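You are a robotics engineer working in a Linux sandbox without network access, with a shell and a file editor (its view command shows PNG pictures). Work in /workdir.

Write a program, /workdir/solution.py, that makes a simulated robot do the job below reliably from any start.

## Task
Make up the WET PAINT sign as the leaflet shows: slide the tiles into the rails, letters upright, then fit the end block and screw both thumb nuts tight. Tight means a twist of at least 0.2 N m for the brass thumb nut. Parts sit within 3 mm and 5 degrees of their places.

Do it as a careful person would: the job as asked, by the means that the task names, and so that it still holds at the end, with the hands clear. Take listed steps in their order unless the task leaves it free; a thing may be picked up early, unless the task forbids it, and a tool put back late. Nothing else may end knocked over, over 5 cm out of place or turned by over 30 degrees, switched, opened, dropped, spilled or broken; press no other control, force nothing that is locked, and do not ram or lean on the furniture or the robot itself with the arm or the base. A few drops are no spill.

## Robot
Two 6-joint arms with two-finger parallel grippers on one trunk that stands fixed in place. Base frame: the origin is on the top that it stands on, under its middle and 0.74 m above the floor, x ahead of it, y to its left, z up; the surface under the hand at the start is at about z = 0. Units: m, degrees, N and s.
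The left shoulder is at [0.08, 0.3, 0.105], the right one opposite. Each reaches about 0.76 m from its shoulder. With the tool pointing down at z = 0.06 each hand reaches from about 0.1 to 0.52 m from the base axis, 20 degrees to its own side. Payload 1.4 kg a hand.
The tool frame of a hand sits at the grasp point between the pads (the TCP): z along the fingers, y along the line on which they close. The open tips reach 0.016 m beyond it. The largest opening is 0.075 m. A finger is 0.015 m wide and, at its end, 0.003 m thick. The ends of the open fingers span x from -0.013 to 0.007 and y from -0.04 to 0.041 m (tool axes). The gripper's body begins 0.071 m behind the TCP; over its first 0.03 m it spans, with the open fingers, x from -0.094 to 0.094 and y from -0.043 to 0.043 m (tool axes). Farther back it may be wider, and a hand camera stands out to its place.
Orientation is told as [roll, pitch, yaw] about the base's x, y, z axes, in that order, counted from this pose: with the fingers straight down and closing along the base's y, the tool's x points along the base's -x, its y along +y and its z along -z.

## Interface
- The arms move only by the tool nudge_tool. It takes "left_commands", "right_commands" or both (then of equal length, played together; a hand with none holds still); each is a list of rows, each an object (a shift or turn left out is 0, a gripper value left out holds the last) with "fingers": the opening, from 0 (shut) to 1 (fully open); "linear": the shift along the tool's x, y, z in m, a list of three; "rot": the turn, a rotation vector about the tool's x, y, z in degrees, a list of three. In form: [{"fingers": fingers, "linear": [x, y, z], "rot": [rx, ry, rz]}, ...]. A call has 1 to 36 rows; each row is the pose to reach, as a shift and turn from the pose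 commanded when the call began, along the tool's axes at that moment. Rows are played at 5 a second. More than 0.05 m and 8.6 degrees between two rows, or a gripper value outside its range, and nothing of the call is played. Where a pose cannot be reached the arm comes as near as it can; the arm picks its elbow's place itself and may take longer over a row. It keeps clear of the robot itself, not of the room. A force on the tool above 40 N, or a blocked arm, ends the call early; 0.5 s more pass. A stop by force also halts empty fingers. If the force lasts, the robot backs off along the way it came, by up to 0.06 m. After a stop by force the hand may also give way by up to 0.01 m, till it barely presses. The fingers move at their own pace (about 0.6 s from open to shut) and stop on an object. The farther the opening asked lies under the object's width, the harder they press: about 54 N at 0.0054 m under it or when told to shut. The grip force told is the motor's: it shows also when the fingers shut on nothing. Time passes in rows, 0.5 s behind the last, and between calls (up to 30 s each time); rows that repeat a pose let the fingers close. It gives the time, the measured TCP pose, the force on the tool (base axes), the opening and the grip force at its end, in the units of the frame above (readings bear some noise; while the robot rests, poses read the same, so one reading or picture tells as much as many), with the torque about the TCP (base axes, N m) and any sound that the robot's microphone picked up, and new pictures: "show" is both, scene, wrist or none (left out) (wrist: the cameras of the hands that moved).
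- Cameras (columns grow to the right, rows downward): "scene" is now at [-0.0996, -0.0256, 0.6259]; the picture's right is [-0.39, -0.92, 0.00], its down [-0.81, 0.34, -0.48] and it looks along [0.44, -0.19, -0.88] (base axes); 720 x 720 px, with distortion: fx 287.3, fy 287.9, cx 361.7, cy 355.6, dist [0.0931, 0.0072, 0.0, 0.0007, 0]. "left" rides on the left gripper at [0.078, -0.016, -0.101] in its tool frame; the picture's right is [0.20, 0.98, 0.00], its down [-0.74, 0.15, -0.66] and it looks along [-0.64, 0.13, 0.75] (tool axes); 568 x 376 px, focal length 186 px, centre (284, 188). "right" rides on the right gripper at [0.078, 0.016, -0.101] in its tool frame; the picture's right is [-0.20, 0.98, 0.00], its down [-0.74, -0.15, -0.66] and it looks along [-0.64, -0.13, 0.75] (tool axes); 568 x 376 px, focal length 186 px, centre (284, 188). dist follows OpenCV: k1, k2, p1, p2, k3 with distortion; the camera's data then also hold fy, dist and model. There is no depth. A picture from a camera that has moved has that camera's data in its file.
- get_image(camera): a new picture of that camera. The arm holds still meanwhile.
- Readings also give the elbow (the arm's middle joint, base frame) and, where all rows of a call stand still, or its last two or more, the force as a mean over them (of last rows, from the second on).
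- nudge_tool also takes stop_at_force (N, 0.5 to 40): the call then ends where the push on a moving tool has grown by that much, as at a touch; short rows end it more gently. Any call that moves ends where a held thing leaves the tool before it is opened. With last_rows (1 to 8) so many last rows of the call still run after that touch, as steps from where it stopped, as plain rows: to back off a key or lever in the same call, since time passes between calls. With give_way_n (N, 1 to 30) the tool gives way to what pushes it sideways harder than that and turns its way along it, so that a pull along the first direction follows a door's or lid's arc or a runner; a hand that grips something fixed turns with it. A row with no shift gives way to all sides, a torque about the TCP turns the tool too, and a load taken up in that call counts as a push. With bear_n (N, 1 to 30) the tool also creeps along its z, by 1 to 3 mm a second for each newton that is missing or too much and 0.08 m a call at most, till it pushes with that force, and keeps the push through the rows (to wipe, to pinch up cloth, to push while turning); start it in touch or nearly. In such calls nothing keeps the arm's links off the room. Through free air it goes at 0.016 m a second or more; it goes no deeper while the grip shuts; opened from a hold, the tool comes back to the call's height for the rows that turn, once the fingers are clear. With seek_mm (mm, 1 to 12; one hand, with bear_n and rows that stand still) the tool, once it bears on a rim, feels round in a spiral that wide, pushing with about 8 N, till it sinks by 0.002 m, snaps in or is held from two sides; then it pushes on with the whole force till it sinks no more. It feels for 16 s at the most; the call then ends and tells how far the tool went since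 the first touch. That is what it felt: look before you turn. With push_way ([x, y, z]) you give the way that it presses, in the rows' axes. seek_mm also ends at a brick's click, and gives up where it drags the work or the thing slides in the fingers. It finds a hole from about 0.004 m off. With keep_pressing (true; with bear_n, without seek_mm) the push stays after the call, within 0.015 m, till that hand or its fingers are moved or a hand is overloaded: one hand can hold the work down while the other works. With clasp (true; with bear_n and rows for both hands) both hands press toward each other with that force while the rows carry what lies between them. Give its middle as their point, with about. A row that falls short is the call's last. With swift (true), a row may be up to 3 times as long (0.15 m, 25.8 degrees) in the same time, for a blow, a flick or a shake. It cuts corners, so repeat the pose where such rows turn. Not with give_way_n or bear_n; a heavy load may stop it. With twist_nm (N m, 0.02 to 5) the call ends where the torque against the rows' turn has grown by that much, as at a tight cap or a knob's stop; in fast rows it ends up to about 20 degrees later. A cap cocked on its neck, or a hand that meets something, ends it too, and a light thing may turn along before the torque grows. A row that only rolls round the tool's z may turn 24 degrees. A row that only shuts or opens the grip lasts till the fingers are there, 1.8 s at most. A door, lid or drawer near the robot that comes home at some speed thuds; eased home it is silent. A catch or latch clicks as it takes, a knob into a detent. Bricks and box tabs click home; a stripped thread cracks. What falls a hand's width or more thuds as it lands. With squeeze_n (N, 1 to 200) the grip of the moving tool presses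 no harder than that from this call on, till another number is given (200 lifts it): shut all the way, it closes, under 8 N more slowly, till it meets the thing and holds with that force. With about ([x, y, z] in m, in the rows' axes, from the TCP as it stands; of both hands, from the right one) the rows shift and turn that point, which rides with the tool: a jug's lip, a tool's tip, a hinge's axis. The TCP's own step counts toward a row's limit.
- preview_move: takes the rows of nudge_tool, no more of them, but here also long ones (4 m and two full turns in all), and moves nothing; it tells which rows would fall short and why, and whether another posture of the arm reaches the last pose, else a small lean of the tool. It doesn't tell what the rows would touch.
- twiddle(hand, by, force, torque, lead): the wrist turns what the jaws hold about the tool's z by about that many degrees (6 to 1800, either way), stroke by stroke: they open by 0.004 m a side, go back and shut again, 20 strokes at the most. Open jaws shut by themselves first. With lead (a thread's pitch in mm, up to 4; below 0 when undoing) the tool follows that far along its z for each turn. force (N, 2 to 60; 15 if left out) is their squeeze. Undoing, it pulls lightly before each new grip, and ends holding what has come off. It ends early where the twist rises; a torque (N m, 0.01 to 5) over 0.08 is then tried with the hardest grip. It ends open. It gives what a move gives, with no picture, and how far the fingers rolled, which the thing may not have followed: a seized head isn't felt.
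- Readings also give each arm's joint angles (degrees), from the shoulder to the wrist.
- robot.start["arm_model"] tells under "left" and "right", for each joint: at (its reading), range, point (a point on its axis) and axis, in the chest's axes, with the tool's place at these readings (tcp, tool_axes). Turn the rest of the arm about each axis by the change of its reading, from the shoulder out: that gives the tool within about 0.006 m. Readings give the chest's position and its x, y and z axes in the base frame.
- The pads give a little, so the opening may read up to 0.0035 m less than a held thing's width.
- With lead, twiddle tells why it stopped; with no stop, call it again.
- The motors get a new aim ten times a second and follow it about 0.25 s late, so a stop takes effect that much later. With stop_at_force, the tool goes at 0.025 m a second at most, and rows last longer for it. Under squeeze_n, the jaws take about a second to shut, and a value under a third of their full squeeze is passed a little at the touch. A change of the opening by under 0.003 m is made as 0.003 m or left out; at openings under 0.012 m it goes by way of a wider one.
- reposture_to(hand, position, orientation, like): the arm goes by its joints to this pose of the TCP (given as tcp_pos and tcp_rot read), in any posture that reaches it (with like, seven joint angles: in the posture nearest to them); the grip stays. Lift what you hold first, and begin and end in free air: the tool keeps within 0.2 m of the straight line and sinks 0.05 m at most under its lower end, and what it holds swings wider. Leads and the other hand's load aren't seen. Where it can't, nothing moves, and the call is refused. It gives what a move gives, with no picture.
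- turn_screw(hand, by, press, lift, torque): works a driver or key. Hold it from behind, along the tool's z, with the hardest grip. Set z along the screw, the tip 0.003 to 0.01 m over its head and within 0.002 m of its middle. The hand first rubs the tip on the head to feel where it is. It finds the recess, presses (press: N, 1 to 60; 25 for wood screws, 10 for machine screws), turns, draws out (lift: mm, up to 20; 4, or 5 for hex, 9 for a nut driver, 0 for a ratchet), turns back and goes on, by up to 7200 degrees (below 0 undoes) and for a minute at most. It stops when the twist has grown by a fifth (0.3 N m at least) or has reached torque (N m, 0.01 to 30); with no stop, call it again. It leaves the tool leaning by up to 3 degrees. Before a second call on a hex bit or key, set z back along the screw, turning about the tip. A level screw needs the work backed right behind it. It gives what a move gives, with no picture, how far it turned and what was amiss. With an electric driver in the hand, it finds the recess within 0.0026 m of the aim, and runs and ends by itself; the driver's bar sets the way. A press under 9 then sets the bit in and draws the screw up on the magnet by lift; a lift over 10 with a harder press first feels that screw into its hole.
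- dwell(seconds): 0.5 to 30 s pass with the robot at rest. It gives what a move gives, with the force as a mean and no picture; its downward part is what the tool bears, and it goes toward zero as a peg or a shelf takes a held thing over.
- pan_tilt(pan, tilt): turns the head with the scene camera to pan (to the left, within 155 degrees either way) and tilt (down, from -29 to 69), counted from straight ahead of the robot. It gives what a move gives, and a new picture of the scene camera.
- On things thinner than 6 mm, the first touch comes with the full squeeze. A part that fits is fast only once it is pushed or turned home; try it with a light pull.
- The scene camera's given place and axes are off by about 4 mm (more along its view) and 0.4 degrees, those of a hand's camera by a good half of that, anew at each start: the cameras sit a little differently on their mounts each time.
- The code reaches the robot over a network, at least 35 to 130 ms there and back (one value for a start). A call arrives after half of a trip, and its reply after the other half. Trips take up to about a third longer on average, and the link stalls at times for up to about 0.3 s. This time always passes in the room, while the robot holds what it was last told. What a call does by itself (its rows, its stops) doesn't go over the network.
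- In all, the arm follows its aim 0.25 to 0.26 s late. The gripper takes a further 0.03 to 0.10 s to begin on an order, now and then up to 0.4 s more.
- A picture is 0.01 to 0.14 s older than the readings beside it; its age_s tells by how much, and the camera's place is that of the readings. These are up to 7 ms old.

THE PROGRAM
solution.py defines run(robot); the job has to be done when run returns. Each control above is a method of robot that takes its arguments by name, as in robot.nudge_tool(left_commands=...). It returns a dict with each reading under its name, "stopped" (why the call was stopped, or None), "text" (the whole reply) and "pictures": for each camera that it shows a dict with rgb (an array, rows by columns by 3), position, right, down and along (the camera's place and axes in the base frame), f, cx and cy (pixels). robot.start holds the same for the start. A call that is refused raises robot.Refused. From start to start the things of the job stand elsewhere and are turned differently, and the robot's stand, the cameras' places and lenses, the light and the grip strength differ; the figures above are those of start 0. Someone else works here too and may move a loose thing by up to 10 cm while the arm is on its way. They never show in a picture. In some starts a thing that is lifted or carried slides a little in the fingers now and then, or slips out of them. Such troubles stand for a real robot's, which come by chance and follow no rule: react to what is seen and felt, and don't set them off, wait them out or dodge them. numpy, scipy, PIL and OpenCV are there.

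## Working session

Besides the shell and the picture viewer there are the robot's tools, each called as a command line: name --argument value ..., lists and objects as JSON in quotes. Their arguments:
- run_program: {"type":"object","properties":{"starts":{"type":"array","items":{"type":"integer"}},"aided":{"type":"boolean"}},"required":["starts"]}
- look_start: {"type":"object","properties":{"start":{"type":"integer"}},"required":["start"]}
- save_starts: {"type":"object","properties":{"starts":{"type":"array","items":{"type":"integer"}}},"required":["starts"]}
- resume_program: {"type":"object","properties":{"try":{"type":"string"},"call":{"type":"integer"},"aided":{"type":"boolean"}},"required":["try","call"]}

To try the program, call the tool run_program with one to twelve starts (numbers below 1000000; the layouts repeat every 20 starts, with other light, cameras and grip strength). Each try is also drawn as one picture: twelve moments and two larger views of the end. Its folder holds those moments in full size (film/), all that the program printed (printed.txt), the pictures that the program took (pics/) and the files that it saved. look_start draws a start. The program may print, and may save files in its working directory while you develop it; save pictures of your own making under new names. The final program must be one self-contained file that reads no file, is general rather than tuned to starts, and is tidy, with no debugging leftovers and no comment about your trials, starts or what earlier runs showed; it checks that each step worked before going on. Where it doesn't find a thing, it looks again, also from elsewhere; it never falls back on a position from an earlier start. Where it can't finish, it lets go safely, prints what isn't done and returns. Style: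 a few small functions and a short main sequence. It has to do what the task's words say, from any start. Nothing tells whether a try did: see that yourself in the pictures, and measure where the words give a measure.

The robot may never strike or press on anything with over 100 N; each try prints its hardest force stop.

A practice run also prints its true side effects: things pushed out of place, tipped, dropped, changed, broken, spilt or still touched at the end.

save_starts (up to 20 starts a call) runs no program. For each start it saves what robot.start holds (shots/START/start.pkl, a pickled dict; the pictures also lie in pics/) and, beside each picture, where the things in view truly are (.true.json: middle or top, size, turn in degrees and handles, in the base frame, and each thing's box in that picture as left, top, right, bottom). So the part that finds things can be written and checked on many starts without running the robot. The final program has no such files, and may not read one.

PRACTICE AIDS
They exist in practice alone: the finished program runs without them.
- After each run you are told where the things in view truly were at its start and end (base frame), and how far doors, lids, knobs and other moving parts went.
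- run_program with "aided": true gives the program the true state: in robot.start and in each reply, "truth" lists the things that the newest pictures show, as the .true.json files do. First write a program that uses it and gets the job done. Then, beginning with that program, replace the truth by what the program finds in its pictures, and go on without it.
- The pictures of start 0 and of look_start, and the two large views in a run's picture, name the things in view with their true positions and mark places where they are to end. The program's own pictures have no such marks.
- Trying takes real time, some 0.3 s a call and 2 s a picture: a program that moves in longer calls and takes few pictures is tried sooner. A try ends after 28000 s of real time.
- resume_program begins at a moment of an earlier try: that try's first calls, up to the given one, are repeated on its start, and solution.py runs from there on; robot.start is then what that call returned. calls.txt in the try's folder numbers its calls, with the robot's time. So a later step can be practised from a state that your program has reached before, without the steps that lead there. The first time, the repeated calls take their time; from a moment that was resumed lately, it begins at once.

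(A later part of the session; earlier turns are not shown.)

```bash
cd /workdir && cat src/g_steps.py
```

```text
# ---------------------------------------------------------------- seeing and handling

MEETING, NUT_OPENING = (0.3, 0, 0.22), 42 * MM
# For a fallen nut: the lean of the hand about its x, the height of the finger tips (mm), the turns that look alike.
TIPS = {"upturned nut": (40, 5.5, range(0, 360, 30)), "standing nut": (30, 9, [0])}


class Hands:
    """Looks for parts, picks them up and passes them on."""

    def __init__(self, robot):
        self.robot, self.bench = robot, Bench()
        self.arms = [Arm(robot, "left"), Arm(robot, "right")]
        self.belief, self.setbacks = Belief(self.arms), 0
        self.mishaps = Trouble, robot.Refused, ValueError

    def survey(self):
        for arm in self.arms:
            arm.park()
        reply = self.robot.pan_tilt(pan=(0, -20, 20)[self.setbacks % 3], tilt=62)
        self.bench.survey(View(reply["pictures"]["scene"]))
        self.belief.drop_things()
        for arm in self.arms:
            arm.obstacles = self.bench.leaflets

    def calibrate(self):
        """Finds everything, and learns the errors of both arms afresh from a few views of the board."""
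        self.belief = Belief(self.arms)
        self.survey()
        for arm in self.arms:
            x, y = self.bench.board.pose[:2, 3] - arm.base
            swing = min(arm.inward * np.degrees(np.arctan2(y, x)), 45) - 3 * self.setbacks
            for less, radius, height, roll in ((0, 0.25, 0.11, 0), (5, 0.36, 0.09, -45), (40, 0.28, 0.1, 70)):
                posts = [arm.around(swing - less, radius - back, height, arm.inward * roll) for back in (0, 0.06)]
                arm.travel(min(posts, key=lambda T: cramping(T, arm.obstacles)), opening=FULL_OPENING)
                self.look(arm, None if less else self.bench.board)
            arm.park()

    def other(self, arm):
        return self.arms[1 - self.arms.index(arm)]

    def loose(self, kind):
        return [part for part in self.bench.loose if part.kind == kind]

    def find(self, kind):
        """The loose part of this kind that is nearest to the board's open end; searches the table if none is known."""
        sweeps = list(itertools.product(self.arms[::-1], ((0, -90), (-40, 90), (-40, -90), (30, 90), (0, 0))))
        while not self.loose(kind):
            if not sweeps:
                raise Trouble(f"no {kind} part is to be found")
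            arm, (swing, roll) = sweeps.pop(0)
            if kind in GLYPHS and self.loose("back"):
                self.turn_over(*self.loose("back"))
                self.survey()
            else:
                self.other(arm).park()
                arm.travel(arm.around(swing - 9 * self.setbacks, SWING_RADIUS, 0.15, roll), opening=FULL_OPENING)
                self.bench.add_seen(self.look(arm))
        return min(self.loose(kind), key=lambda part: norm(part.pose[:3, 3] - self.bench.seat(STUD_X, 0, 0)[:3, 3]))

    def look(self, arm, wanted=None):
        """Measures the hand, what it holds and the things round it against each other; wanted has to show."""
        view = arm.view()
        near = [thing for thing in self.bench.things if thing is wanted or thing is not arm.held
                and apart(thing, view) < 0.25 + thing.shape.size.max() / 2]
        for part in (arm.held, wanted):
            if part and "nut" in part.kind:
                view.heed_glare(part)
        if arm.held:
            self.check_grip(arm, view, near)
        if not any(self.belief.measure(arm, view, near, wanted, effort) for effort in range(3)) and wanted:
            if wanted in self.bench.loose:
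                self.bench.loose.remove(wanted)
            raise Trouble(f"the {wanted.kind} is not where it was")
        return view

    def check_grip(self, arm, view, scenery):
        """Measures how the held part sits in the fingers; a nut's small outline tells little of its depth."""
        part = arm.held
        share = 0.125 if "nut" in part.kind else 1
        for doubt, reaches in ((2, (5, 3, 2, 2)), (6, (14, 10, 7, 5, 3, 2, 2))):
            arm.carry()
            fit(view, [part], scenery + [part], independent(EXACT, doubt * spread(1, share, share, 1)), reaches)
            if view.support([part], scenery + [part]) > LEAST_SUPPORT[part.kind]:
                arm.grip = inv(part.pose) @ arm.pose
                corners = np.array(list(itertools.product((-0.53, 0.53), (-0.52, 0.52), (0, 1)))) * part.shape.size
                view.solids.append((hull_planes(apply(inv(view.pose) @ part.pose, corners)), HAND, HAND))
                return
        arm.carry()
        raise Trouble(f"the {part.kind} sits badly in the hand")

    def pick(self, arm, part, grip, opening):
        planned = part.pose
        arm.travel(arm.leaned(raised(part.pose @ grip, 35 * MM)), opening=opening)
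        self.look(arm, part)
        if (abs(twist_between(planned, part.pose)) > spread(20, 20, 20, 20)).any():
            raise Trouble(f"the {part.kind} has been moved")
        arm.line(raised(part.pose @ grip, 15 * MM))
        self.look(arm, part)
        arm.arrive(raised(part.pose @ grip, 12 * MM), spread(1.2, 2, 1, 1))
        arm.arrive(part.pose @ grip, spread(1.2, 1, 1, 1), 4, 6 * MM)
        arm.fingers(0)
        if abs(part.shape.size[:2] - arm.opening).min() > 4 * MM:
            raise Trouble(f"the fingers missed the {part.kind}")
        arm.held, arm.grip, arm.came_from = part, inv(part.pose) @ arm.pose, part.pose
        arm.rise(15 * MM)

    def set_down(self, arm, spot):
        part = arm.held
        arm.travel(arm.leaned(raised(spot @ arm.grip, 20 * MM)))
        self.look(arm)
        arm.line(raised(spot @ arm.grip, -2 * MM), 4 * MM)
        if part.pose[2, 3] > spot[2, 3] + 6 * MM:
            raise Trouble(f"something is in the way of the {part.kind}")
        part.pose, part.doubt = frame((*part.pose[:2, 3], spot[2, 3]), yaw_of(part.pose)), level(6, 3)
        self.let_go(arm)

    def let_go(self, arm):
        arm.held = None
        arm.fingers(arm.opening + 8 * MM)
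        arm.rise(25 * MM)

    def fetch(self, part, places):
        """Gets a part into a hand that can take it to one of the places, given in the board's frame.

        Returns the arm, the grip that was planned and the place.
        """
        if self.setbacks and part.kind in STOCK:
            self.inspect(part, places)
        for _ in range(3):
            goals = self.bench.board.pose @ places
            arm, grip, opening, goal = plan_move(self.arms, self.bench.things, part, goals, self.setbacks)
            self.pick(arm, part, grip, opening)
            if np.ndim(goal) == 0:
                return arm, grip, places[goal]
            self.set_down(arm, goal)
        raise Trouble(f"the {part.kind} cannot be brought to the board")

    def turn_over(self, back):
        """Passes a tile that lies face down to the other hand in the air, and lays it down face up."""
        meetings = [[frame(MEETING, roll=roll) @ frame(yaw=turn)] for roll in (-90, 90) for turn in (-90, 90)]
        giver, _, place = self.fetch(back, inv(self.bench.board.pose) @ meetings)
        giver.travel(self.bench.board.pose @ place[0] @ giver.grip)
        taker, tile = self.other(giver), Thing("blank", back.pose @ frame((0, 0, back.shape.size[2]), pitch=180))
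        grips, leans = grips_of((0, 180), 0)
        grip = grips[np.argmin(taker.strain(tile.pose @ grips) + leans)]
        spots = free_spots(back, self.bench.things)[:, 1]
        spot = spots[np.argmin(taker.strain(spots @ grip) + norm(spots[:, :3, 3] - MEETING, axis=1))]
        taker.travel(tile.pose @ frame((0, 0, 50 * MM)) @ grip, opening=FULL_OPENING)
        taker.line(tile.pose @ grip)
        taker.settle(tile.pose @ grip, spread(1.5, 1.5, 2, 2))
        taker.held, taker.grip, taker.came_from = tile, grip, spot
        taker.fingers(0)
        giver.held = None
        giver.fingers(FULL_OPENING)
        giver.line(back.pose @ frame((0, 0, 50 * MM)) @ giver.grip)
        giver.park()
        self.set_down(taker, spot)

    def inspect(self, part, places):
        """Looks closely at how a part lies. A fallen nut is tipped onto its next side, and has to be found anew."""
        arm, grip, _, _ = plan_move(self.arms, self.bench.things, part, self.bench.board.pose @ places, self.setbacks)
        arm.travel(arm.leaned(raised(part.pose @ grip, 45 * MM)), opening=FULL_OPENING)
        view = self.look(arm)
        if part.kind == "nut":
            view.heed_glare(part)
        found = how_it_lies(view, part, self.bench.things)
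        if found.kind != part.kind:
            self.bench.loose[self.bench.loose.index(part)] = found
            self.tip_over(found)
            raise Trouble("the nut had fallen over")
        part.pose, part.doubt = found.pose, spread(2, 2, 2, 2)

    def tip_over(self, nut):
        """Takes a nut with the hand leaning one way, and sets it down with the hand leaning the other way."""
        lean, above, turns = TIPS[nut.kind]
        others, choices = [t for t in self.bench.things if t is not nut], [*itertools.product((0, 15, 30), (90, 270))]
        grips = np.array([frame((0, 0, above * MM), roll=less - lean) @ frame(yaw=turn) for less, turn in choices])
        grips = grips @ frame((2 * MM, 0, FINGER_TIP)) @ DOWN
        sites = np.array([[raised(nut.pose, 15 * MM), nut.pose] @ frame(yaw=turn) for turn in turns])
        costs = strains(self.arms, sites, grips) + cramping(sites[:, 1:] @ grips, others)
        costs += chance(costs.shape, self.setbacks) + [less + 3 * (turn == 90) for less, turn in choices]
        arm, site, grip = easiest(self.arms, costs, sites, grips, NUT_OPENING)
        nut.pose, tipped = sites[site, 1], frame(roll=2 * lean - choices[grip][0])
        self.pick(arm, nut, grips[grip], NUT_OPENING)
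        spots = free_spots(nut, others)[:, 1] @ raised(tipped, -apply(tipped, nut.shape.points)[:, 2].min())
        costs = arm.strain(spots @ arm.grip) + cramping(spots @ arm.grip, others)
        self.set_down(arm, spots[np.argmin(costs + norm(spots[:, :3, 3] - MEETING, axis=1))])

    def free_hands(self):
        """Puts back what a hand holds and lifts the hands clear."""
        for arm in self.arms:
            if arm.came_from is None:
                arm.held = None
            if arm.held:
                with contextlib.suppress(*self.mishaps):
                    arm.rise(15 * MM)
                    self.set_down(arm, arm.came_from)
            if arm.held:
                with contextlib.suppress(*self.mishaps):
                    arm.line(raised(arm.pose, arm.came_from[2, 3] - arm.held.pose[2, 3]), 4 * MM)
            if not arm.parked:
                with contextlib.suppress(*self.mishaps):
                    self.let_go(arm)

    def recover(self):
        """Frees the hands and finds everything anew; after several setbacks it also measures the arms again."""
        self.free_hands()
        if self.setbacks == 4:
            self.calibrate()
        else:
            self.survey()

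    def persist(self, name, step, *args):
        """Does a step, and after a mishap tries again."""
        for self.setbacks in range(7):
            try:
                if self.setbacks:
                    self.recover()
                return step(*args)
            except self.mishaps as mishap:
                print(f"{name}: {mishap}")
        raise Trouble(name)


# ---------------------------------------------------------------- the steps of the leaflet

APRON_X, ENTERED_X, FINGER_GAP = 137, 77, 7
PITCH, NUT_CAUGHT, NUT_DOWN = 1.0, STUD_TOP - 6, DECK + BLOCK_HEIGHT
STARTING_TURN = np.arange(0, 71, 10)
TIGHT, AMPLY_TIGHT = 0.24, 0.33
FEELERS = np.array([(0, 0, 0), (1.7, 0, 0), (-1.7, 0, 0), (0, 1.4, 0), (0, -1.4, 0)]) * MM


def on_board(*places):
    """Poses in the board's frame, from x, y, z (mm) and turn."""
    return np.array([frame(np.array(place[:3]) * MM, *place[3:]) for place in places])


def round_stud(y, height, turns):
    return on_board(*[(STUD_X, y, height, turn) for turn in turns])


def home_x(index):
    return STOP_X + (index + 0.5) * TILE_WIDTH


class SignMaker(Hands):
    def fitted_at(self, y):
        """The movable parts in the rail or on the stud at y."""
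        return [part for part in self.bench.fitted if abs(self.bench.place_of(part)[1] - y) < 10]

    def shove_row(self, tiles, y, x):
        """Notes that the last of the tiles in a rail has pushed the others on, and how roughly that is known."""
        for tile in tiles[::-1]:
            x = min(x, self.bench.place_of(tile)[0])
            tile.pose, tile.doubt = self.bench.seat(x, y, DECK), level(4, 2)
            x -= TILE_WIDTH

    def fit_tile(self, letter, y, index):
        """Slides a tile into its rail, far enough to leave room for the next."""
        tile, row = self.find(letter), self.fitted_at(y)
        end = max(ENTERED_X, home_x(index) + FINGER_GAP)
        x, side, _, turn = self.bench.place_of(tile)
        if abs(side - y) < 5 and abs(wrap(turn, SYMMETRY.get(letter, 360))) < 10 and 0 < x < APRON_X - 5:
            arm = self.push(row + [tile], y, end)
        else:
            way = on_board((APRON_X, y, DECK + 15), (APRON_X, y, DECK), (end, y, DECK))
            arm, grip, _ = self.fetch(tile, way[None])
            self.slide(arm, grip, y, end)
            self.shove_row(row, y, end + 3 - TILE_WIDTH - FINGER_GAP)
            self.shove_row([tile], y, end + 3)
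        self.look(arm, tile)
        x, side, _, turn = self.bench.place_of(tile)
        if x > end + 9 or abs(side - y) > 2.5 or abs(turn) > 5:
            raise Trouble("the tile is not in its rail")
        self.bench.mount(tile)

    def slide(self, arm, grip, y, end):
        """Lays the held tile before the rail and slides it in between the loosened fingers."""
        seat = self.bench.seat
        arm.travel(arm.leaned(seat(APRON_X, y, DECK + 30) @ arm.grip))
        self.look(arm, self.bench.board)
        arm.line(seat(APRON_X, y, DECK + 5) @ arm.grip)
        self.look(arm, self.bench.board)
        short = arm.settle(seat(APRON_X, y, DECK + 0.5) @ arm.grip, spread(0.9, 1, 1, 1))
        if (abs(short) > spread(2.5, 2.5, 4, 4)).any():
            raise Trouble("the tile does not come to lie before its rail")
        arm.held = None
        arm.fingers((TILE_WIDTH + 3.5) * MM)
        arm.line(seat(end, y, DECK + 0.5) @ grip, 6 * MM)
        arm.settle(seat(end, y, DECK + 0.5) @ grip, spread(4, 4, 4, 4), 2)
        arm.rise(25 * MM)

    def push(self, tiles, y, x):
        """Pushes the last of the tiles along its rail to x with shut fingers; returns the arm."""
        start, end = self.bench.place_of(tiles[-1])[0] + TILE_WIDTH / 2 + 14, x + TILE_WIDTH / 2 + 2
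        way = on_board((start, y, DECK + 20), (start, y, DECK), (end, y, DECK))
        grips, leans = grips_of((90, 270), 5)
        sites = (self.bench.board.pose @ way)[None]
        costs = strains(self.arms, sites, grips) + leans + [[[arm.parked]] for arm in self.arms]
        arm, _, choice = easiest(self.arms, costs, sites, grips, 0)
        grip = grips[choice]
        arm.travel(self.bench.board.pose @ way[0] @ grip, opening=0)
        self.look(arm, self.bench.board)
        arm.arrive(self.bench.board.pose @ way[1] @ grip, spread(1.5, 1, 1.5, 1.5), 4)
        arm.line(self.bench.board.pose @ way[2] @ grip, 4 * MM)
        arm.settle(self.bench.board.pose @ way[2] @ grip, spread(1.2, 2, 3, 3), 2)
        arm.line(self.bench.seat(end + 10, y, DECK + 25) @ grip)
        self.shove_row(tiles, y, x)
        return arm

    def pack_row(self, y):
        """Pushes a full row up to the fixed block."""
        row, more = self.fitted_at(y), 1.5
        for _ in range(3):
            arm = self.push(row, y, home_x(len(row) - 1) - more)
            for index, tile in enumerate(row):
                tile.pose = self.bench.seat(home_x(index), y, DECK)
            self.look(arm, row[-1])
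            short = self.bench.place_of(row[-1])[0] - home_x(len(row) - 1)
            if short < 1.3:
                break
            more += min(short, 2.5)
        else:
            raise Trouble("the row does not go home")
        for index, tile in enumerate(row):
            tile.pose = self.bench.seat(home_x(index), y, DECK)
        self.bench.fix(row)

    def onto_stud(self, arm, place, aside, within):
        """Centres the held part over the stud tips and lowers it 5 mm onto them.

        place is in the board's frame; aside shifts it along the tool's axes, to feel for the hole.
        """
        def goal(height):
            return raised(self.bench.board.pose @ place, height * MM) @ arm.grip @ frame(aside)

        arm.travel(arm.leaned(goal(12)))
        self.look(arm, self.bench.board)
        arm.line(goal(3))
        for _ in range(2):
            self.look(arm, self.bench.board)
            arm.settle(goal(1.5), within, 12)
        arm.settle(goal(-5), within, 5)

    def fit_block(self):
        """Lowers the end block over both studs; how far the hand sinks tells that it has gone on."""
        block, heights = self.find("block"), (STUD_TOP, STUD_TOP + 5, DECK)
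        places = np.array([on_board(*[(STUD_X, 0, z, turn) for z in heights]) for turn in (0, 180)])
        arm, _, place = self.fetch(block, places)
        for aside in FEELERS:
            self.onto_stud(arm, place[0], 0.6 * aside, spread(0.35, 1, 0.7, 0.2))
            if self.bench.place_of(block)[2] < STUD_TOP - 3:
                break
        else:
            raise Trouble("the block does not go onto the studs")
        arm.arrive(raised(self.bench.board.pose @ place[2], 3 * MM) @ arm.grip, spread(3, 2.5, 4, 4), 2, 3 * MM)
        self.let_go(arm)
        block.pose, block.doubt = self.bench.board.pose @ place[2], spread(0.5, 2, 1, 0.3)
        self.check_block(arm, block)

    def check_block(self, arm, block):
        """Measures how the block has come to lie; the gap between it and the rails shows as a dark line."""
        bench = self.bench
        bench.board.shape = joined(bench.board, [Thing("shadow", bench.seat(RAIL_END - 0.5, 0, DECK))])
        self.look(arm)
        x, y, z, turn = bench.place_of(block)
        if z > DECK + 3:
            raise Trouble("the block is not down")
        block.pose = bench.seat(x, y, DECK) @ frame(yaw=turn)
        bench.fix([block])

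    def fit_nut(self, y):
        """Screws a nut onto a stud till it is tight, and checks that it is down on the block."""
        nut = self.fitted_at(y)[0] if self.fitted_at(y) else self.start_nut(y)
        arm = self.tighten(nut, y)
        nut.pose, nut.doubt = self.bench.seat(STUD_X, y, NUT_DOWN), spread(0.5, 2, 0.05, 0.05)
        self.look(arm, nut)
        if self.bench.place_of(nut)[2] > NUT_DOWN + 2.5:
            raise Trouble("the nut is tight but not down")
        self.bench.fix([nut])

    def start_nut(self, y):
        """Sets a nut on its stud and turns it till the thread catches."""
        nut = self.find("nut")
        places = np.array([round_stud(y, STUD_TOP + 3, turn - STARTING_TURN) for turn in range(0, 360, 30)])
        arm, _, place = self.fetch(nut, places)
        turns, origin = yaw_of(place[0]) - STARTING_TURN, arm.came_from
        for aside in FEELERS:
            self.onto_stud(arm, round_stud(y, STUD_TOP, turns)[0], aside, spread(0.4, 1, 1, 2))
            arm.came_from = None
            arm.follow(self.bench.board.pose @ round_stud(y, STUD_TOP - 8, turns[1:]) @ arm.grip)
            self.look(arm)
            if self.bench.place_of(nut)[2] < STUD_TOP - 3:
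                self.bench.mount(nut)
                self.let_go(arm)
                return nut
            arm.follow(self.bench.board.pose @ round_stud(y, STUD_TOP - 2, turns[-2::-1]) @ arm.grip)
            arm.came_from = origin
        raise Trouble("the nut does not catch")

    def plan_strokes(self, y):
        """The arm, the grip and the turns of the longest easy stroke round a stud."""
        arcs = [start - np.linspace(0, span, 13) for span in (198, 160, 120, 80, 50) for start in range(0, 360, 15)]
        ways = [[*round_stud(y, STUD_TOP + 10, arc[:1]), *round_stud(y, NUT_CAUGHT - 3, arc)] for arc in arcs]
        sites = self.bench.board.pose @ np.array(ways)
        grips, leans = grips_of([0], 5.5)
        costs = strains(self.arms, sites, grips) + leans + [[(200 - np.ptp(arc)) / 12] for arc in arcs]
        costs += chance(costs.shape, self.setbacks) + [[[arm.parked]] for arm in self.arms]
        arm, site, grip = easiest(self.arms, costs, sites, grips, NUT_OPENING, margin=(12 - self.setbacks) * MM)
        return arm, grips[grip], arcs[site]

    def tighten(self, nut, y):
        """Turns a nut stroke by stroke, till the wrist has twice felt that it is tight; returns the arm."""
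        board, (arm, grip, arc) = self.bench.board, self.plan_strokes(y)
        height, frictions, wrung = np.clip(self.bench.place_of(nut)[2], NUT_DOWN, NUT_CAUGHT), [0.12], []
        arm.travel(board.pose @ round_stud(y, height + 18, arc)[0] @ grip, opening=NUT_OPENING)
        for _ in range(int(3600 / np.ptp(arc))):
            nut.pose, nut.doubt = self.bench.seat(STUD_X, y, height), spread(0.5, 1, 0.05, 0.05)
            self.look(arm, board)
            if self.turn_nut(arm, nut, board.pose @ round_stud(y, height, arc) @ grip):
                wrung.append(self.wring(arm, np.median(frictions)))
            else:
                frictions.append(arm.twist)
            if sum(twist > np.median(frictions) + TIGHT for twist in wrung) >= 2:
                self.let_go(arm)
                return arm
            turned = wrap(arc[0] - yaw_of(inv(board.pose) @ arm.pose @ inv(grip)) - 100) + 100
            height = max(height - PITCH * turned / 360, NUT_DOWN)
            arm.fingers(NUT_OPENING)
            passed = arc[arc[0] - arc <= max(turned, 0) + 10]
            arm.follow(board.pose @ round_stud(y, height, passed[::-1]) @ grip, turn=6)
        raise Trouble("the nut does not get tight")

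    def turn_nut(self, arm, nut, way):
        """Grips the nut and turns it along the way; tells whether it resisted before the end."""
        arm.arrive(way[0], spread(1.2, 1.2, 1.5, 3), 4)
        arm.fingers(0)
        if abs(arm.opening - nut.shape.size[0]) > 4 * MM:
            self.bench.fitted.remove(nut)
            raise Trouble("the nut is not on its stud")
        return arm.follow(way[1:], turn=6, twist_nm=0.22)

    def wring(self, arm, friction):
        """Turns on in small steps and returns the highest twist.

        It ends at an ample twist, at a slip once the nut is tight, or before the pads roll off the nut.
        """
        most, start = 0, arm.pose
        for _ in range(14):
            if arm.barred:
                raise Trouble("the robot itself is in the way of the turn")
            if arm.inward * arm.joints[5] > arm.limits[5, 1] - np.radians(9):
                break
            arm.play([nudged(arm.aim, np.radians([0, 0, 0, 0, 0, -3]))] * 4)
            most = max(most, arm.twist)
            enough = TIGHT if arm.twist < most - 0.12 else AMPLY_TIGHT
            if most > friction + enough or norm(arm.pose[:2, 3] - start[:2, 3]) > 3.3 * MM:
                break
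        return most


def run(robot):
    maker = SignMaker(robot)
    try:
        maker.persist("finding the parts", maker.calibrate)
        for word, y in ROWS:
            for index, letter in enumerate(word):
                maker.persist(f"tile {index + 1} of {word}", maker.fit_tile, letter, y, index)
            maker.persist(f"pushing {word} home", maker.pack_row, y)
        maker.persist("the end block", maker.fit_block)
        for y in (STUD_Y, -STUD_Y):
            maker.persist("a thumb nut", maker.fit_nut, y)
        print("The sign is made up.")
    except Trouble as step:
        print(f"Not done: {step} and what follows it.")
    maker.free_hands()
    for arm in maker.arms:
        with contextlib.suppress(*maker.mishaps):
            arm.park()
```

```bash
cd /workdir && cat src/e_arm.py src/f_plan.py
```

```text
# ---------------------------------------------------------------- the arms

DOWN = np.diag([-1.0, 1, -1, 1])
JOINTS = [0, 1, 3, 4, 5, 6]
FULL_OPENING, FINGER_TIP, CARRY_HEIGHT = 75 * MM, 16 * MM, 70 * MM
SHOULDER_OUT, UPPER_ARM, FOREARM, WRIST_LINK, FOREARM_SET = 0.02, 0.264, 0.2523, 0.0741, np.radians(13.74)
POSTS = np.array([(0.1, 0.3), (0, 0), (0.1, -0.3)])
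WRIST_IN_TOOL, LEAST_ELBOW = np.array([-0.044, 0, -0.1663, 1]), np.radians(29)
HAND_OUTLINE = np.array([*itertools.product((-90, 0, 90), (-45, 45), [-71]), (0, -35, 12), (0, 35, 12)]) * MM
SWING_RADIUS = 0.25


def hand_solids(tool_in_camera, opening):
    """What the gripper may hide from its own camera."""
    parts = [[(x, y, z) for x in (-40, 22) for y in (-48, 48) for z in (-69, -170)]]
    for side in (-1, 1):
        rings = (((-7, 9.5), (-1, 3), 18), ((-15, 10), (-1, 5), 9), ((-64, 14), (-1, 27), -70))
        parts.append([(x, side * (opening / 2 / MM + y), z) for xs, ys, z in rings for x in xs for y in ys])
    return [(hull_planes(apply(tool_in_camera, np.array(part) * MM)), HAND, HAND) for part in parts]


def cramping(tools, things):
    """The cost of bringing the hand close to the things, for any array of tool poses."""
    gaps = [clearance(tools[..., :3, :] @ (*point, 1), things) for point in HAND_OUTLINE]
    return (np.maximum(22 - np.min(gaps, axis=0) / MM, 0) / 5) ** 2


class Linkage:
    """The geometry of one arm, and the errors of its readings as its camera has measured them.

    The errors are the offsets of the six joints, a twist of the arm's foot and a twist of its flange.
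    rest is what they leave unexplained at the place of the last picture.
    """

    def __init__(self, start, hand):
        model, chest = start["arm_model"][hand], np.array(start["chest position"])
        self.hand, self.inward = hand, 1 if hand == "right" else -1
        self.zero, self.limits = np.radians(model["at"])[JOINTS], np.radians(model["range"])[JOINTS]
        self.limits[2, 0] = LEAST_ELBOW
        self.points, self.axes = np.array(model["point"])[JOINTS] + chest, np.array(model["axis"])[JOINTS]
        self.axes /= norm(self.axes, axis=1, keepdims=True)
        self.tool = frame(np.array(model["tcp"]) + chest)
        self.tool[:3, :3] = rotation(model["tool_axes"])
        self.base, self.obstacles = self.points[0, :2], []
        self.forget()

    def forget(self):
        """Drops what has been measured; returns the covariance of the errors, which are least in the arm's middle."""
        self.errors, self.rest, self.rest_at = np.zeros(18), np.zeros(6), np.zeros(3)
        mix = np.eye(18)
        mix[6:9] -= self.slopes(self.posture(self.around(0, 0.31, 0.1)), np.eye(4))[:3]
        mix[6:9, 6:9] = np.eye(3)
        offsets = np.radians([0.8, 1.2, 1.2, 4, 2, 2])
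        return mix @ independent(offsets, spread(4, 4, 1, 0.4), spread(1.5, 1.5, 0.6, 0.6)) @ mix.T

    def correct(self, change):
        self.errors = self.errors + change

    def forward(self, joints):
        """Tool pose and Jacobian at these joint angles."""
        T, points, axes = np.eye(4), np.zeros((6, 3)), np.zeros((6, 3))
        for k, R in enumerate(Rotation.from_rotvec(self.axes * (joints - self.zero)[:, None]).as_matrix()):
            points[k], axes[k] = apply(T, self.points[k]), T[:3, :3] @ self.axes[k]
            T[:3, 3], T[:3, :3] = points[k] - T[:3, :3] @ R @ self.points[k], T[:3, :3] @ R
        T = T @ self.tool
        return T, np.vstack([np.cross(axes, T[:3, 3] - points).T, axes.T])

    def posture(self, T):
        """Rough joint angles for any array of tool poses; the elbow stays straight where they are too far."""
        x, y, z = np.moveaxis(T[..., :3, :] @ WRIST_IN_TOOL - (*self.base, self.points[1, 2]), -1, 0)
        swing = np.arctan2(y, x)
        cos, sin = np.cos(swing)[..., None], np.sin(swing)[..., None]
        ahead, aside = cos * T[..., 0, :3] + sin * T[..., 1, :3], cos * T[..., 1, :3] - sin * T[..., 0, :3]
        dip = np.arctan2(-T[..., 2, 2], ahead[..., 2])
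        out, up = np.hypot(x, y) - SHOULDER_OUT - WRIST_LINK * np.cos(dip), z + WRIST_LINK * np.sin(dip)
        stretch = (out ** 2 + up ** 2 - UPPER_ARM ** 2 - FOREARM ** 2) / (2 * UPPER_ARM * FOREARM)
        bend = np.arccos(np.clip(stretch, -1, 1))
        upper = np.arctan2(up, out) + np.arctan2(FOREARM * np.sin(bend), UPPER_ARM + FOREARM * np.cos(bend))
        tip, roll = np.arcsin(aside[..., 2]), np.arctan2(aside[..., 0], aside[..., 1])
        return np.stack([self.inward * swing, np.pi / 2 - upper, bend + FOREARM_SET, dip + upper - bend - FOREARM_SET,
                         np.pi / 2 - self.inward * tip, self.inward * roll], -1)

    def inverse(self, T):
        """Exact joint angles for one tool pose."""
        joints = self.posture(T)
        for _ in range(4):
            there, J = self.forward(joints)
            joints = joints + np.linalg.solve(J.T @ J + 1e-6 * np.eye(6), J.T @ twist_between(there, T))
            joints[2] = max(joints[2], FOREARM_SET + 0.1)
        return joints

    def ends(self, errors):
        """The errors of foot and flange as poses."""
        foot = frame((*self.base, 0))
        return nudged(foot, errors[6:12]) @ inv(foot), nudged(np.eye(4), errors[12:])

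    def modelled(self, joints, errors):
        foot, flange = self.ends(errors)
        return foot @ self.forward(joints + errors[:6])[0] @ flange

    def slopes(self, joints, mount):
        """How the errors twist something that rides on the tool."""
        T, *others = (self.modelled(joints, self.errors + step) @ mount for step in 1e-6 * np.eye(19, 18, -1))
        return np.array([twist_between(T, other) for other in others]).T / 1e-6

    def rest_near(self, T):
        return self.rest * np.exp(-(norm(T[:3, 3] - self.rest_at) / 0.2) ** 2)

    def truly(self, joints):
        """The true pose of the tool where the motors read these angles."""
        T = self.modelled(joints, self.errors)
        return nudged(T, self.rest_near(T))

    def solve(self, T):
        """The angles that the motors read where the tool truly is at T."""
        foot, flange = self.ends(self.errors)
        return self.inverse(inv(foot) @ nudged(T, -self.rest_near(T)) @ inv(flange)) - self.errors[:6]

    def angles(self, T):
        """The same, roughly, for any array of true poses."""
        foot, flange = self.ends(self.errors)
        return self.posture(inv(foot) @ T @ inv(flange)) - self.errors[:6]

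    def room(self, T):
        """Degrees left to the nearest end of a joint at these true poses."""
        joints = self.angles(T)
        return np.degrees(np.minimum(joints - self.limits[:, 0], self.limits[:, 1] - joints).min(-1))

    def strain(self, T):
        """How hard true poses are for the arm: 0 in easy reach, infinite out of it."""
        room, near_mast = self.room(T), np.maximum(np.degrees(self.angles(T)[..., 0]) - 60, 0)
        near_foot = np.maximum(0.18 - norm(T[..., :2, 3] - self.base, axis=-1), 0)
        cost = (np.maximum(14 - room, 0) / 4) ** 2 + (near_mast / 10) ** 2 + (near_foot / 0.04) ** 2
        return np.where(room > 2.5, cost + cramping(T, self.obstacles), np.inf)

    def leaned(self, T):
        """T, or T leaned about the finger tips as far as the arm's reach asks."""
        swing = self.inward * self.posture(T)[0]
        for lean in np.radians(np.arange(0, 50, 2)):
            turned = nudged(T, lean * np.array([0, 0, 0, np.sin(swing), -np.cos(swing), 0]))
            turned[:3, 3] += FINGER_TIP * (T[:3, 2] - turned[:3, 2])
            if self.room(turned) > 2:
                return turned
        return T

    def around(self, swing, radius, height, roll=0):
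        """An upright tool pose, with the wrist at this radius from the arm's base, swung toward the mast."""
        wrist = frame((*self.base, height), self.inward * swing) @ frame((radius, 0, 0), roll) @ DOWN
        return self.leaned(wrist @ frame((-WRIST_IN_TOOL[0], 0, 0)))

    def gate(self, T):
        """A pose near T from which the hand can swing and roll clear of mast, shoulder and leaflet."""
        swing, radius = np.degrees(self.posture(T)[0]), norm((T @ WRIST_IN_TOOL)[:2] - self.base)
        now, clear = (frame((*self.base, 0), self.inward * angle) for angle in (swing, min(swing, 55)))
        return self.leaned(clear @ frame((SWING_RADIUS - radius, 0, 0)) @ inv(now) @ T)


class Arm(Linkage):
    """One arm, moved in true poses. held is the part in its hand, grip the tool's pose in that part's frame."""

    def __init__(self, robot, hand):
        super().__init__(robot.start, hand)
        self.robot, self.parked, self.barred = robot, False, False
        self.held = self.grip = self.came_from = None
        self.take(robot.start)
        self.aim, self.lens, self.lens_support = self.read, np.eye(4), 0

    def take(self, reply):
        """Notes a reply's readings."""
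        roll, pitch, yaw = reply[self.hand + "_tcp_rot"]
        self.readings = reply[self.hand + "_joint angles"]
        self.read = frame(reply[self.hand + "_tcp_pos"], yaw, pitch, roll) @ DOWN
        self.opening, self.twist = reply[self.hand + "_grip_width"], reply[self.hand + "_wrist_torque"][2]
        self.joints = self.inverse(self.read)
        self.carry()

    def carry(self):
        self.pose = self.truly(self.joints)
        if self.held:
            self.held.pose = self.pose @ inv(self.grip)

    def seen_at(self, tool):
        """Notes the true pose of the tool that a picture has shown."""
        self.rest, self.rest_at = twist_between(self.modelled(self.joints, self.errors), tool), tool[:3, 3]
        self.carry()

    def commands(self, aims, opening=None):
        """The rows that lead through these poses; their turn counts on past half a revolution."""
        rows, last = [], np.zeros(3)
        fingers = {} if opening is None else {"fingers": float(min(opening / FULL_OPENING, 1))}
        for aim in aims:
            shift, turn = np.split(twist_between(np.eye(4), inv(self.aim) @ aim), 2)
            last = min(turn, turn * (1 - 2 * np.pi / max(norm(turn), 1e-9)), key=lambda way: norm(way - last))
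            rows.append({"linear": shift.tolist(), "rot": np.degrees(last).tolist(), **fingers})
        return {self.hand + "_commands": rows}

    def play(self, aims, opening=None, **options):
        """Commands a list of poses, as read. Tells whether a twist stopped them; any other stop is Trouble."""
        for first in range(0, len(aims), 36):
            part = aims[first:first + 36]
            reply = self.robot.nudge_tool(**self.commands(part, opening), **options)
            self.take(reply)
            self.barred = "out of reach" in reply["text"]
            self.aim = self.read if reply["stopped"] or self.barred else part[-1]
            if self.held and self.opening < self.held.shape.size[0] - 6 * MM:
                self.held = None
                raise Trouble(f"a part slipped out of the {self.hand} hand")
            if reply["stopped"] and "twist_nm" in options and "torque grew" in reply["stopped"]:
                return True
            if reply["stopped"]:
                raise Trouble(reply["stopped"])
        return False

    def resync(self):
        """Commands the aim once more as a pose in the base frame, since stops shift the pose that rows count from."""
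        turns = Rotation.from_matrix((self.aim @ DOWN)[:3, :3]).as_euler("xyz", degrees=True)
        with contextlib.suppress(self.robot.Refused):
            self.take(self.robot.reposture_to(hand=self.hand, position=self.aim[:3, 3].tolist(),
                                              orientation=turns.tolist(), like=self.readings))

    def follow(self, goals, step=30 * MM, turn=5.5, **options):
        """Goes through true poses, the joints turning evenly between them and the height changing evenly too."""
        aims, last = [], self.joints
        for goal in goals:
            joints = self.solve(goal)
            way = np.array([self.forward(q)[0] for q in np.linspace(last, joints, 7)])
            steps = np.reshape([twist_between(a, b) for a, b in zip(way, way[1:])], (6, 2, 3))
            count = int(6 * (norm(steps, axis=2) / (step, np.radians(turn))).max()) + 1
            for share in np.arange(1, count + 1) / count:
                aims.append(self.forward(last + (joints - last) * share)[0])
                aims[-1][2, 3] = way[0, 2, 3] + (way[-1, 2, 3] - way[0, 2, 3]) * share
            last = joints
        return self.play(aims, **options)

    def line(self, goal, step=10 * MM, **options):
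        """Moves the tool straight to a true pose."""
        twist = twist_between(self.pose, goal)
        count = int(norm(twist[:3]) / step) + 1
        return self.follow([nudged(self.pose, twist * k / count) for k in range(1, count + 1)], **options)

    def rise(self, height):
        """Lifts the hand; where the robot bars that, next to the arm's own foot, it first slides outward."""
        outward = self.read[:2, 3] - self.base
        if norm(outward) < 0.16 and self.short_rows([self.leaned(raised(self.pose, height))]):
            self.line(frame((*outward / norm(outward) * 25 * MM, 4 * MM)) @ self.pose)
        self.line(self.leaned(raised(self.pose, height)))
        self.resync()

    def settle(self, goal, within, tries=8):
        """Creeps to a true pose against the joints' friction and sag; returns the twist that is left."""
        for _ in range(tries):
            if (abs(twist_between(self.pose, goal)) <= within).all():
                break
            short = twist_between(self.read, self.forward(self.solve(goal))[0])
            lead = twist_between(self.read, self.aim) + 0.9 * short
            self.play([nudged(self.read, np.clip(lead, -spread(7, 6, 2.5, 2.5), spread(7, 16, 2.5, 2.5)))])
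        return twist_between(self.pose, goal)

    def arrive(self, goal, within, tries=8, step=10 * MM):
        """Goes straight to a true pose that nothing should bar, and settles there."""
        self.line(goal, step)
        self.settle(goal, within, tries)
        short = self.settle(goal, spread(3, 2.5, 4, 4), 4)
        if norm(short[:2]) > 5 * MM or short[2] < -3 * MM:
            raise Trouble(f"the {self.hand} hand does not get to its place")

    def fingers(self, opening):
        self.play([self.aim], opening)

    def travel(self, goal, **options):
        """Goes over everything on the table to a true pose."""
        start = self.around(0, SWING_RADIUS, 0.16) if self.parked else self.pose
        start, end = (self.leaned(raised(T, max(CARRY_HEIGHT - T[2, 3], 0))) for T in (start, goal))
        way = [self.around(-100, SWING_RADIUS, 0.16)] if self.parked else []
        near = abs(self.posture(start) - self.posture(end)).max() < np.radians(20)
        way += [start] + ([] if near else [self.gate(T) for T in (start, end)]) + [end, goal]
        self.parked = False
        self.follow(way, **options)

    def park(self):
        """Swings out to the side, clear of the other arm and of the scene camera's view."""
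        if not self.parked:
            start = self.leaned(raised(self.pose, max(CARRY_HEIGHT - self.pose[2, 3], 0)))
            swing = min(np.degrees(self.joints[0]), 55)
            self.follow([start, self.gate(start), self.around(swing, SWING_RADIUS, 0.16),
                         self.around(-100, SWING_RADIUS, 0.16), self.around(-100, 0.31, 0.16)])
            self.fingers(FULL_OPENING)
            self.resync()
            self.parked = True

    def short_rows(self, poses):
        """The numbers of those true poses, taken in turn, that the robot says it would not reach."""
        text = self.robot.preview_move(**self.commands([self.forward(self.solve(T))[0] for T in poses]))["text"]
        return [int(row) for row in re.findall(r"\d+", text.split("(")[0])]

    def can(self, poses, opening, margin):
        """Whether the robot itself is out of the way at these true poses, even this much nearer to its posts."""
        if abs(self.opening - opening) > 5 * MM:
            self.fingers(opening)
        swings = np.linspace(min(np.degrees(self.joints[0]), 55), min(np.degrees(self.posture(poses[0])[0]), 55), 4)
        way = [self.around(swing, 0.3, 0.1) for swing in swings] + [self.gate(poses[0])]
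        tested = [frame((*margin * gap / norm(gap), 0)) @ T
                  for T in poses for gap in sorted(POSTS - T[:2, 3], key=norm)[:2]]
        return all(row <= len(way) for row in self.short_rows(way + tested))

    def find_lens(self, view):
        """Measures from the open fingers how the camera sits against its given place; the clearest picture counts."""
        given, fingers = view.pose, [Thing("fingers", self.read)]
        fit(view, fingers, fingers, independent(spread(2.5, 3, 0.25, 0.25), EXACT), (10, 6, 4, 3, 2, 2))
        support = view.support(fingers, fingers)
        if support > self.lens_support:
            self.lens, self.lens_support = inv(given) @ view.pose, support
        view.pose = given

    def view(self):
        """A new picture from the hand's camera, placed where the camera is believed to be."""
        view = View(self.robot.get_image(camera=self.hand)["pictures"][self.hand])
        if self.opening > FULL_OPENING - 0.3 * MM:
            self.find_lens(view)
        view.mount, self.rest = inv(self.read) @ view.pose @ self.lens, np.zeros(6)
        self.carry()
        view.pose, view.solids = self.pose @ view.mount, hand_solids(inv(view.mount), self.opening)
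        return view


# ---------------------------------------------------------------- learning from the hand cameras

LEAST_SUPPORT = {kind: 0.45 if "nut" in kind else 0.55 for kind in SHAPES}
LEAST_SUPPORT.update(board=0.36, block=0.4, back=0.4, blank=0.3)
JITTER, DRIFT = spread(1.2, 1, 0.25, 0.25), spread(0.3, 0.05, 0.03, 0.15)


def shows(view, thing, things):
    """Whether a thing's outline lies on the picture's edges. The parts on the board count for the edges they hide."""
    riders = [part for part in things if thing.kind == "board" and part.pose[2, 3] > 10 * MM]
    return any(view.support([thing] + more, things) > LEAST_SUPPORT[thing.kind] for more in ([], riders))


def match_view(view, things, wanted, prior, effort):
    """Fits camera and things to a picture; returns whether the wanted thing (or any) shows, and the covariance."""
    expected = [mover.pose for mover in [view] + things]
    if effort or np.degrees(np.diag(prior)[3:6].max() ** 0.5) > 1:
        line_up(view, things, prior[:6, :6])
    if effort == 2 and wanted and wanted.kind in STOCK:
        score, pose = best_match(view, wanted.kind, wanted.pose[:3, 3], 35 * MM)
        wanted.pose = like(wanted, pose) if score > 0.55 else wanted.pose
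    fit(view, things, things, prior, (8, 5, 3, 2), expected)
    unseen = [thing for thing in things if not shows(view, thing, things)]
    cov = fit(view, things, things, prior, (2,), expected, unseen)
    return (wanted not in unseen if wanted else view.support(things, things) > 0.55), cov


class Belief:
    """A Kalman filter over the errors of both arms and the poses of the things."""

    def __init__(self, arms):
        self.arms, self.cov = arms, block_diag(*[arm.forget() for arm in arms])
        for arm in arms:
            arm.carry()
        self.drop_things()

    def drop_things(self):
        self.rows = {arm: np.arange(18) + 18 * k for k, arm in enumerate(self.arms)}
        self.cov = self.cov[:36, :36]

    def expect(self, arm, view, things, jitter):
        """How the twists of camera and things hang on the filter's state, and their covariance."""
        for thing in things:
            if thing not in self.rows:
                self.rows[thing], self.cov = np.arange(6) + len(self.cov), np.pad(self.cov, (0, 6))
            self.cov[self.rows[thing], self.rows[thing]] += thing.doubt ** 2
            thing.doubt = DRIFT
        picks = np.eye(len(self.cov))
        camera = arm.slopes(arm.joints, view.mount) @ picks[self.rows[arm]]
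        A = np.vstack([camera] + [picks[self.rows[thing]] for thing in things])
        return A, A @ self.cov @ A.T + independent(jitter, np.zeros(6 * len(things)))

    def update(self, A, prior, twists, cov):
        gain = self.cov @ A.T @ inv(prior)
        change = gain @ twists
        self.cov = self.cov - gain @ (prior - cov) @ gain.T
        self.cov = (self.cov + self.cov.T) / 2 + np.diag((0.1 * change) ** 2)
        for owner, rows in self.rows.items():
            owner.correct(change[rows])

    def measure(self, arm, view, things, wanted, effort):
        """Learns from a picture if it shows the wanted thing (or any, with none); effort widens the search."""
        if wanted and effort:
            wanted.doubt = spread(8, 3, 6, 4) if effort == 2 and wanted.kind in STOCK else level(4 * effort, 2 * effort)
        A, prior = self.expect(arm, view, things, JITTER * (1 + 2 * effort))
        movers = [view] + things
        expected = [mover.pose for mover in movers]
        good, cov = match_view(view, things, wanted, prior, effort)
        tool = view.pose @ inv(view.mount)
        twists = np.concatenate([twist_between(T, mover.pose) for mover, T in zip(movers, expected)])
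        for mover, T in zip(movers, expected):
            mover.pose = T
        if good:
            self.update(A, prior, twists, cov)
            view.pose = tool @ view.mount
            arm.seen_at(tool)
        return good


# ---------------------------------------------------------------- choosing hand, grip and way

LEANS = (0, 8, -8, 16, -16, 24, -24, 32, -32)
RELAY_COST, ROBOT_FRONT, FAR_OUT = 8, 0.115, 0.43
PLAY = np.array([16, 8, 50]) * MM


def grips_of(turns, above):
    """Tool poses in a part's frame, the finger tips this far (mm) above its foot, and the cost of their lean."""
    choices = list(itertools.product(turns, LEANS))
    grips = [frame((0, 0, above * MM), turn, lean) @ frame((0, 0, FINGER_TIP)) @ DOWN for turn, lean in choices]
    return np.array(grips), np.array([(lean / 10) ** 2 for _, lean in choices])


def chance(shape, setbacks):
    """Extra costs that make a repeated attempt differ from the one before."""
    return np.random.default_rng(setbacks).random(shape) * 2 * setbacks


def across(grip):
    """Whether a grip closes along the part's x."""
    return abs(grip[..., 0, 1]) > 0.7


def crowding(part, grip, opening, things):
    """The cost of bringing the fingers close to other things, as they come down open and shut on the part."""
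    shut, wide_open = part.shape.size[0 if across(grip) else 1] / 2 / MM + 3, opening / 2 / MM
    points = [(x, side * y, z) for z, x0, x1, thick in FINGER_CUTS for x in np.linspace(x0, x1, 3)
              for y in np.linspace(shut, wide_open + thick + 2, 4) for side in (-1, 1)]
    gap = clearance(apply(part.pose @ grip, np.array(points) * MM), [t for t in things if t is not part]).min()
    return max(5 - gap / MM, 0) ** 2 / 2


def strains(arms, sites, grips):
    """The worst strain along each site's poses, by arm, site and grip."""
    return np.array([arm.strain(sites[:, :, None] @ grips).max(1) for arm in arms])


def free_spots(part, things):
    """Places on the bare table between the arms with room for the part and the fingers: from above, then down."""
    spots = np.array([frame((x, y, 0), yaw) for x in np.arange(0.14, FAR_OUT, 0.02)
                      for y in np.arange(-0.24, 0.25, 0.02) for yaw in range(0, 360, 30)])
    outline = apply(spots, part.foot(1.1, 3) + (0, 0, 2 * MM))
    clear = clearance(outline, [t for t in things if t is not part]).min(1) > 20 * MM
    spots = spots[clear & (outline[..., 0].min(1) > ROBOT_FRONT)]
    return np.stack([raised(spots, 20 * MM), spots], 1)


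def easiest(arms, costs, sites, grips, width, source=None, openings=None, margin=6 * MM):
    """The cheapest arm, site and grip that keep clear of the robot itself; the other arm is parked for it.

    The fingers are width apart at the sites. Choices that turn out to be barred there become infinite in costs.
    """
    known, doubts = {}, np.zeros_like(costs)

    def can(arm, poses, opening):
        key = arm.hand, poses.tobytes(), opening
        if key not in known:
            known[key] = arm.can(poses, opening, margin)
        return known[key]

    while np.isfinite(costs.min()) and len(known) < 400:
        a, site, grip = np.unravel_index((costs + doubts).argmin(), costs.shape)
        arms[1 - a].park()
        if source is not None and not can(arms[a], source @ grips[grip], openings[grip]):
            costs[a, :, grip] = np.inf
        elif not can(arms[a], sites[site] @ grips[grip], width):
            costs[a, site, (grips == grips[grip]).all((1, 2))] = np.inf
            doubts[a, site] += 0.3
        else:
            return arms[a], site, grip
        doubts[a] += 0.3
    raise Trouble("no hand reaches the place")


def plan_move(arms, things, part, places, setbacks):
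    """Arm, grip and opening that take a part to one of the places, or to a spot from which a hand can.

    Also returns the index of that place or the pose of that spot. After setbacks the choice varies.
    """
    turns = {"nut": range(0, 360, 30), "block": (90, 270)}.get(part.kind, range(0, 360, 90))
    grips, leans = grips_of(turns, 5.5 if part.kind in ("nut", "block") else 4.5)
    width, fitting = part.shape.size[0], across(grips) | (part.kind == "nut")
    source = np.array([raised(part.pose, 15 * MM), part.pose])
    take = strains(arms, source[None], grips) + leans + np.where(fitting, 0, 5)
    sites, put = places, strains(arms, places, grips) + np.where(fitting, leans, np.inf)
    if setbacks or (take + put).min() > 2:
        finisher, place, last = easiest(arms, put, places, grips, width)
        spots, k = free_spots(part, things), arms.index(finisher)
        there = strains(arms, spots, grips)
        onward = there[k, :, last, None] + put[k, place, last] + leans[last] + RELAY_COST
        sites, put = [*places, *spots], np.concatenate([put, there + leans + onward], 1)
    openings = np.minimum(np.where(fitting, *part.shape.size[:2])[:, None] + PLAY, FULL_OPENING).ravel()
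    grips, costs = grips.repeat(len(PLAY), 0), (take + put).repeat(len(PLAY), 2)
    costs += [crowding(part, *choice, things) + k % len(PLAY) for k, choice in enumerate(zip(grips, openings))]
    costs += chance((2, 1, len(grips)), setbacks) + chance((len(sites), 1), setbacks) / 3
    arm, site, grip = easiest(arms, costs, sites, grips, width, source, openings, (6 - setbacks) * MM)
    return arm, grips[grip], openings[grip], (site if site < len(places) else sites[site][1])
```

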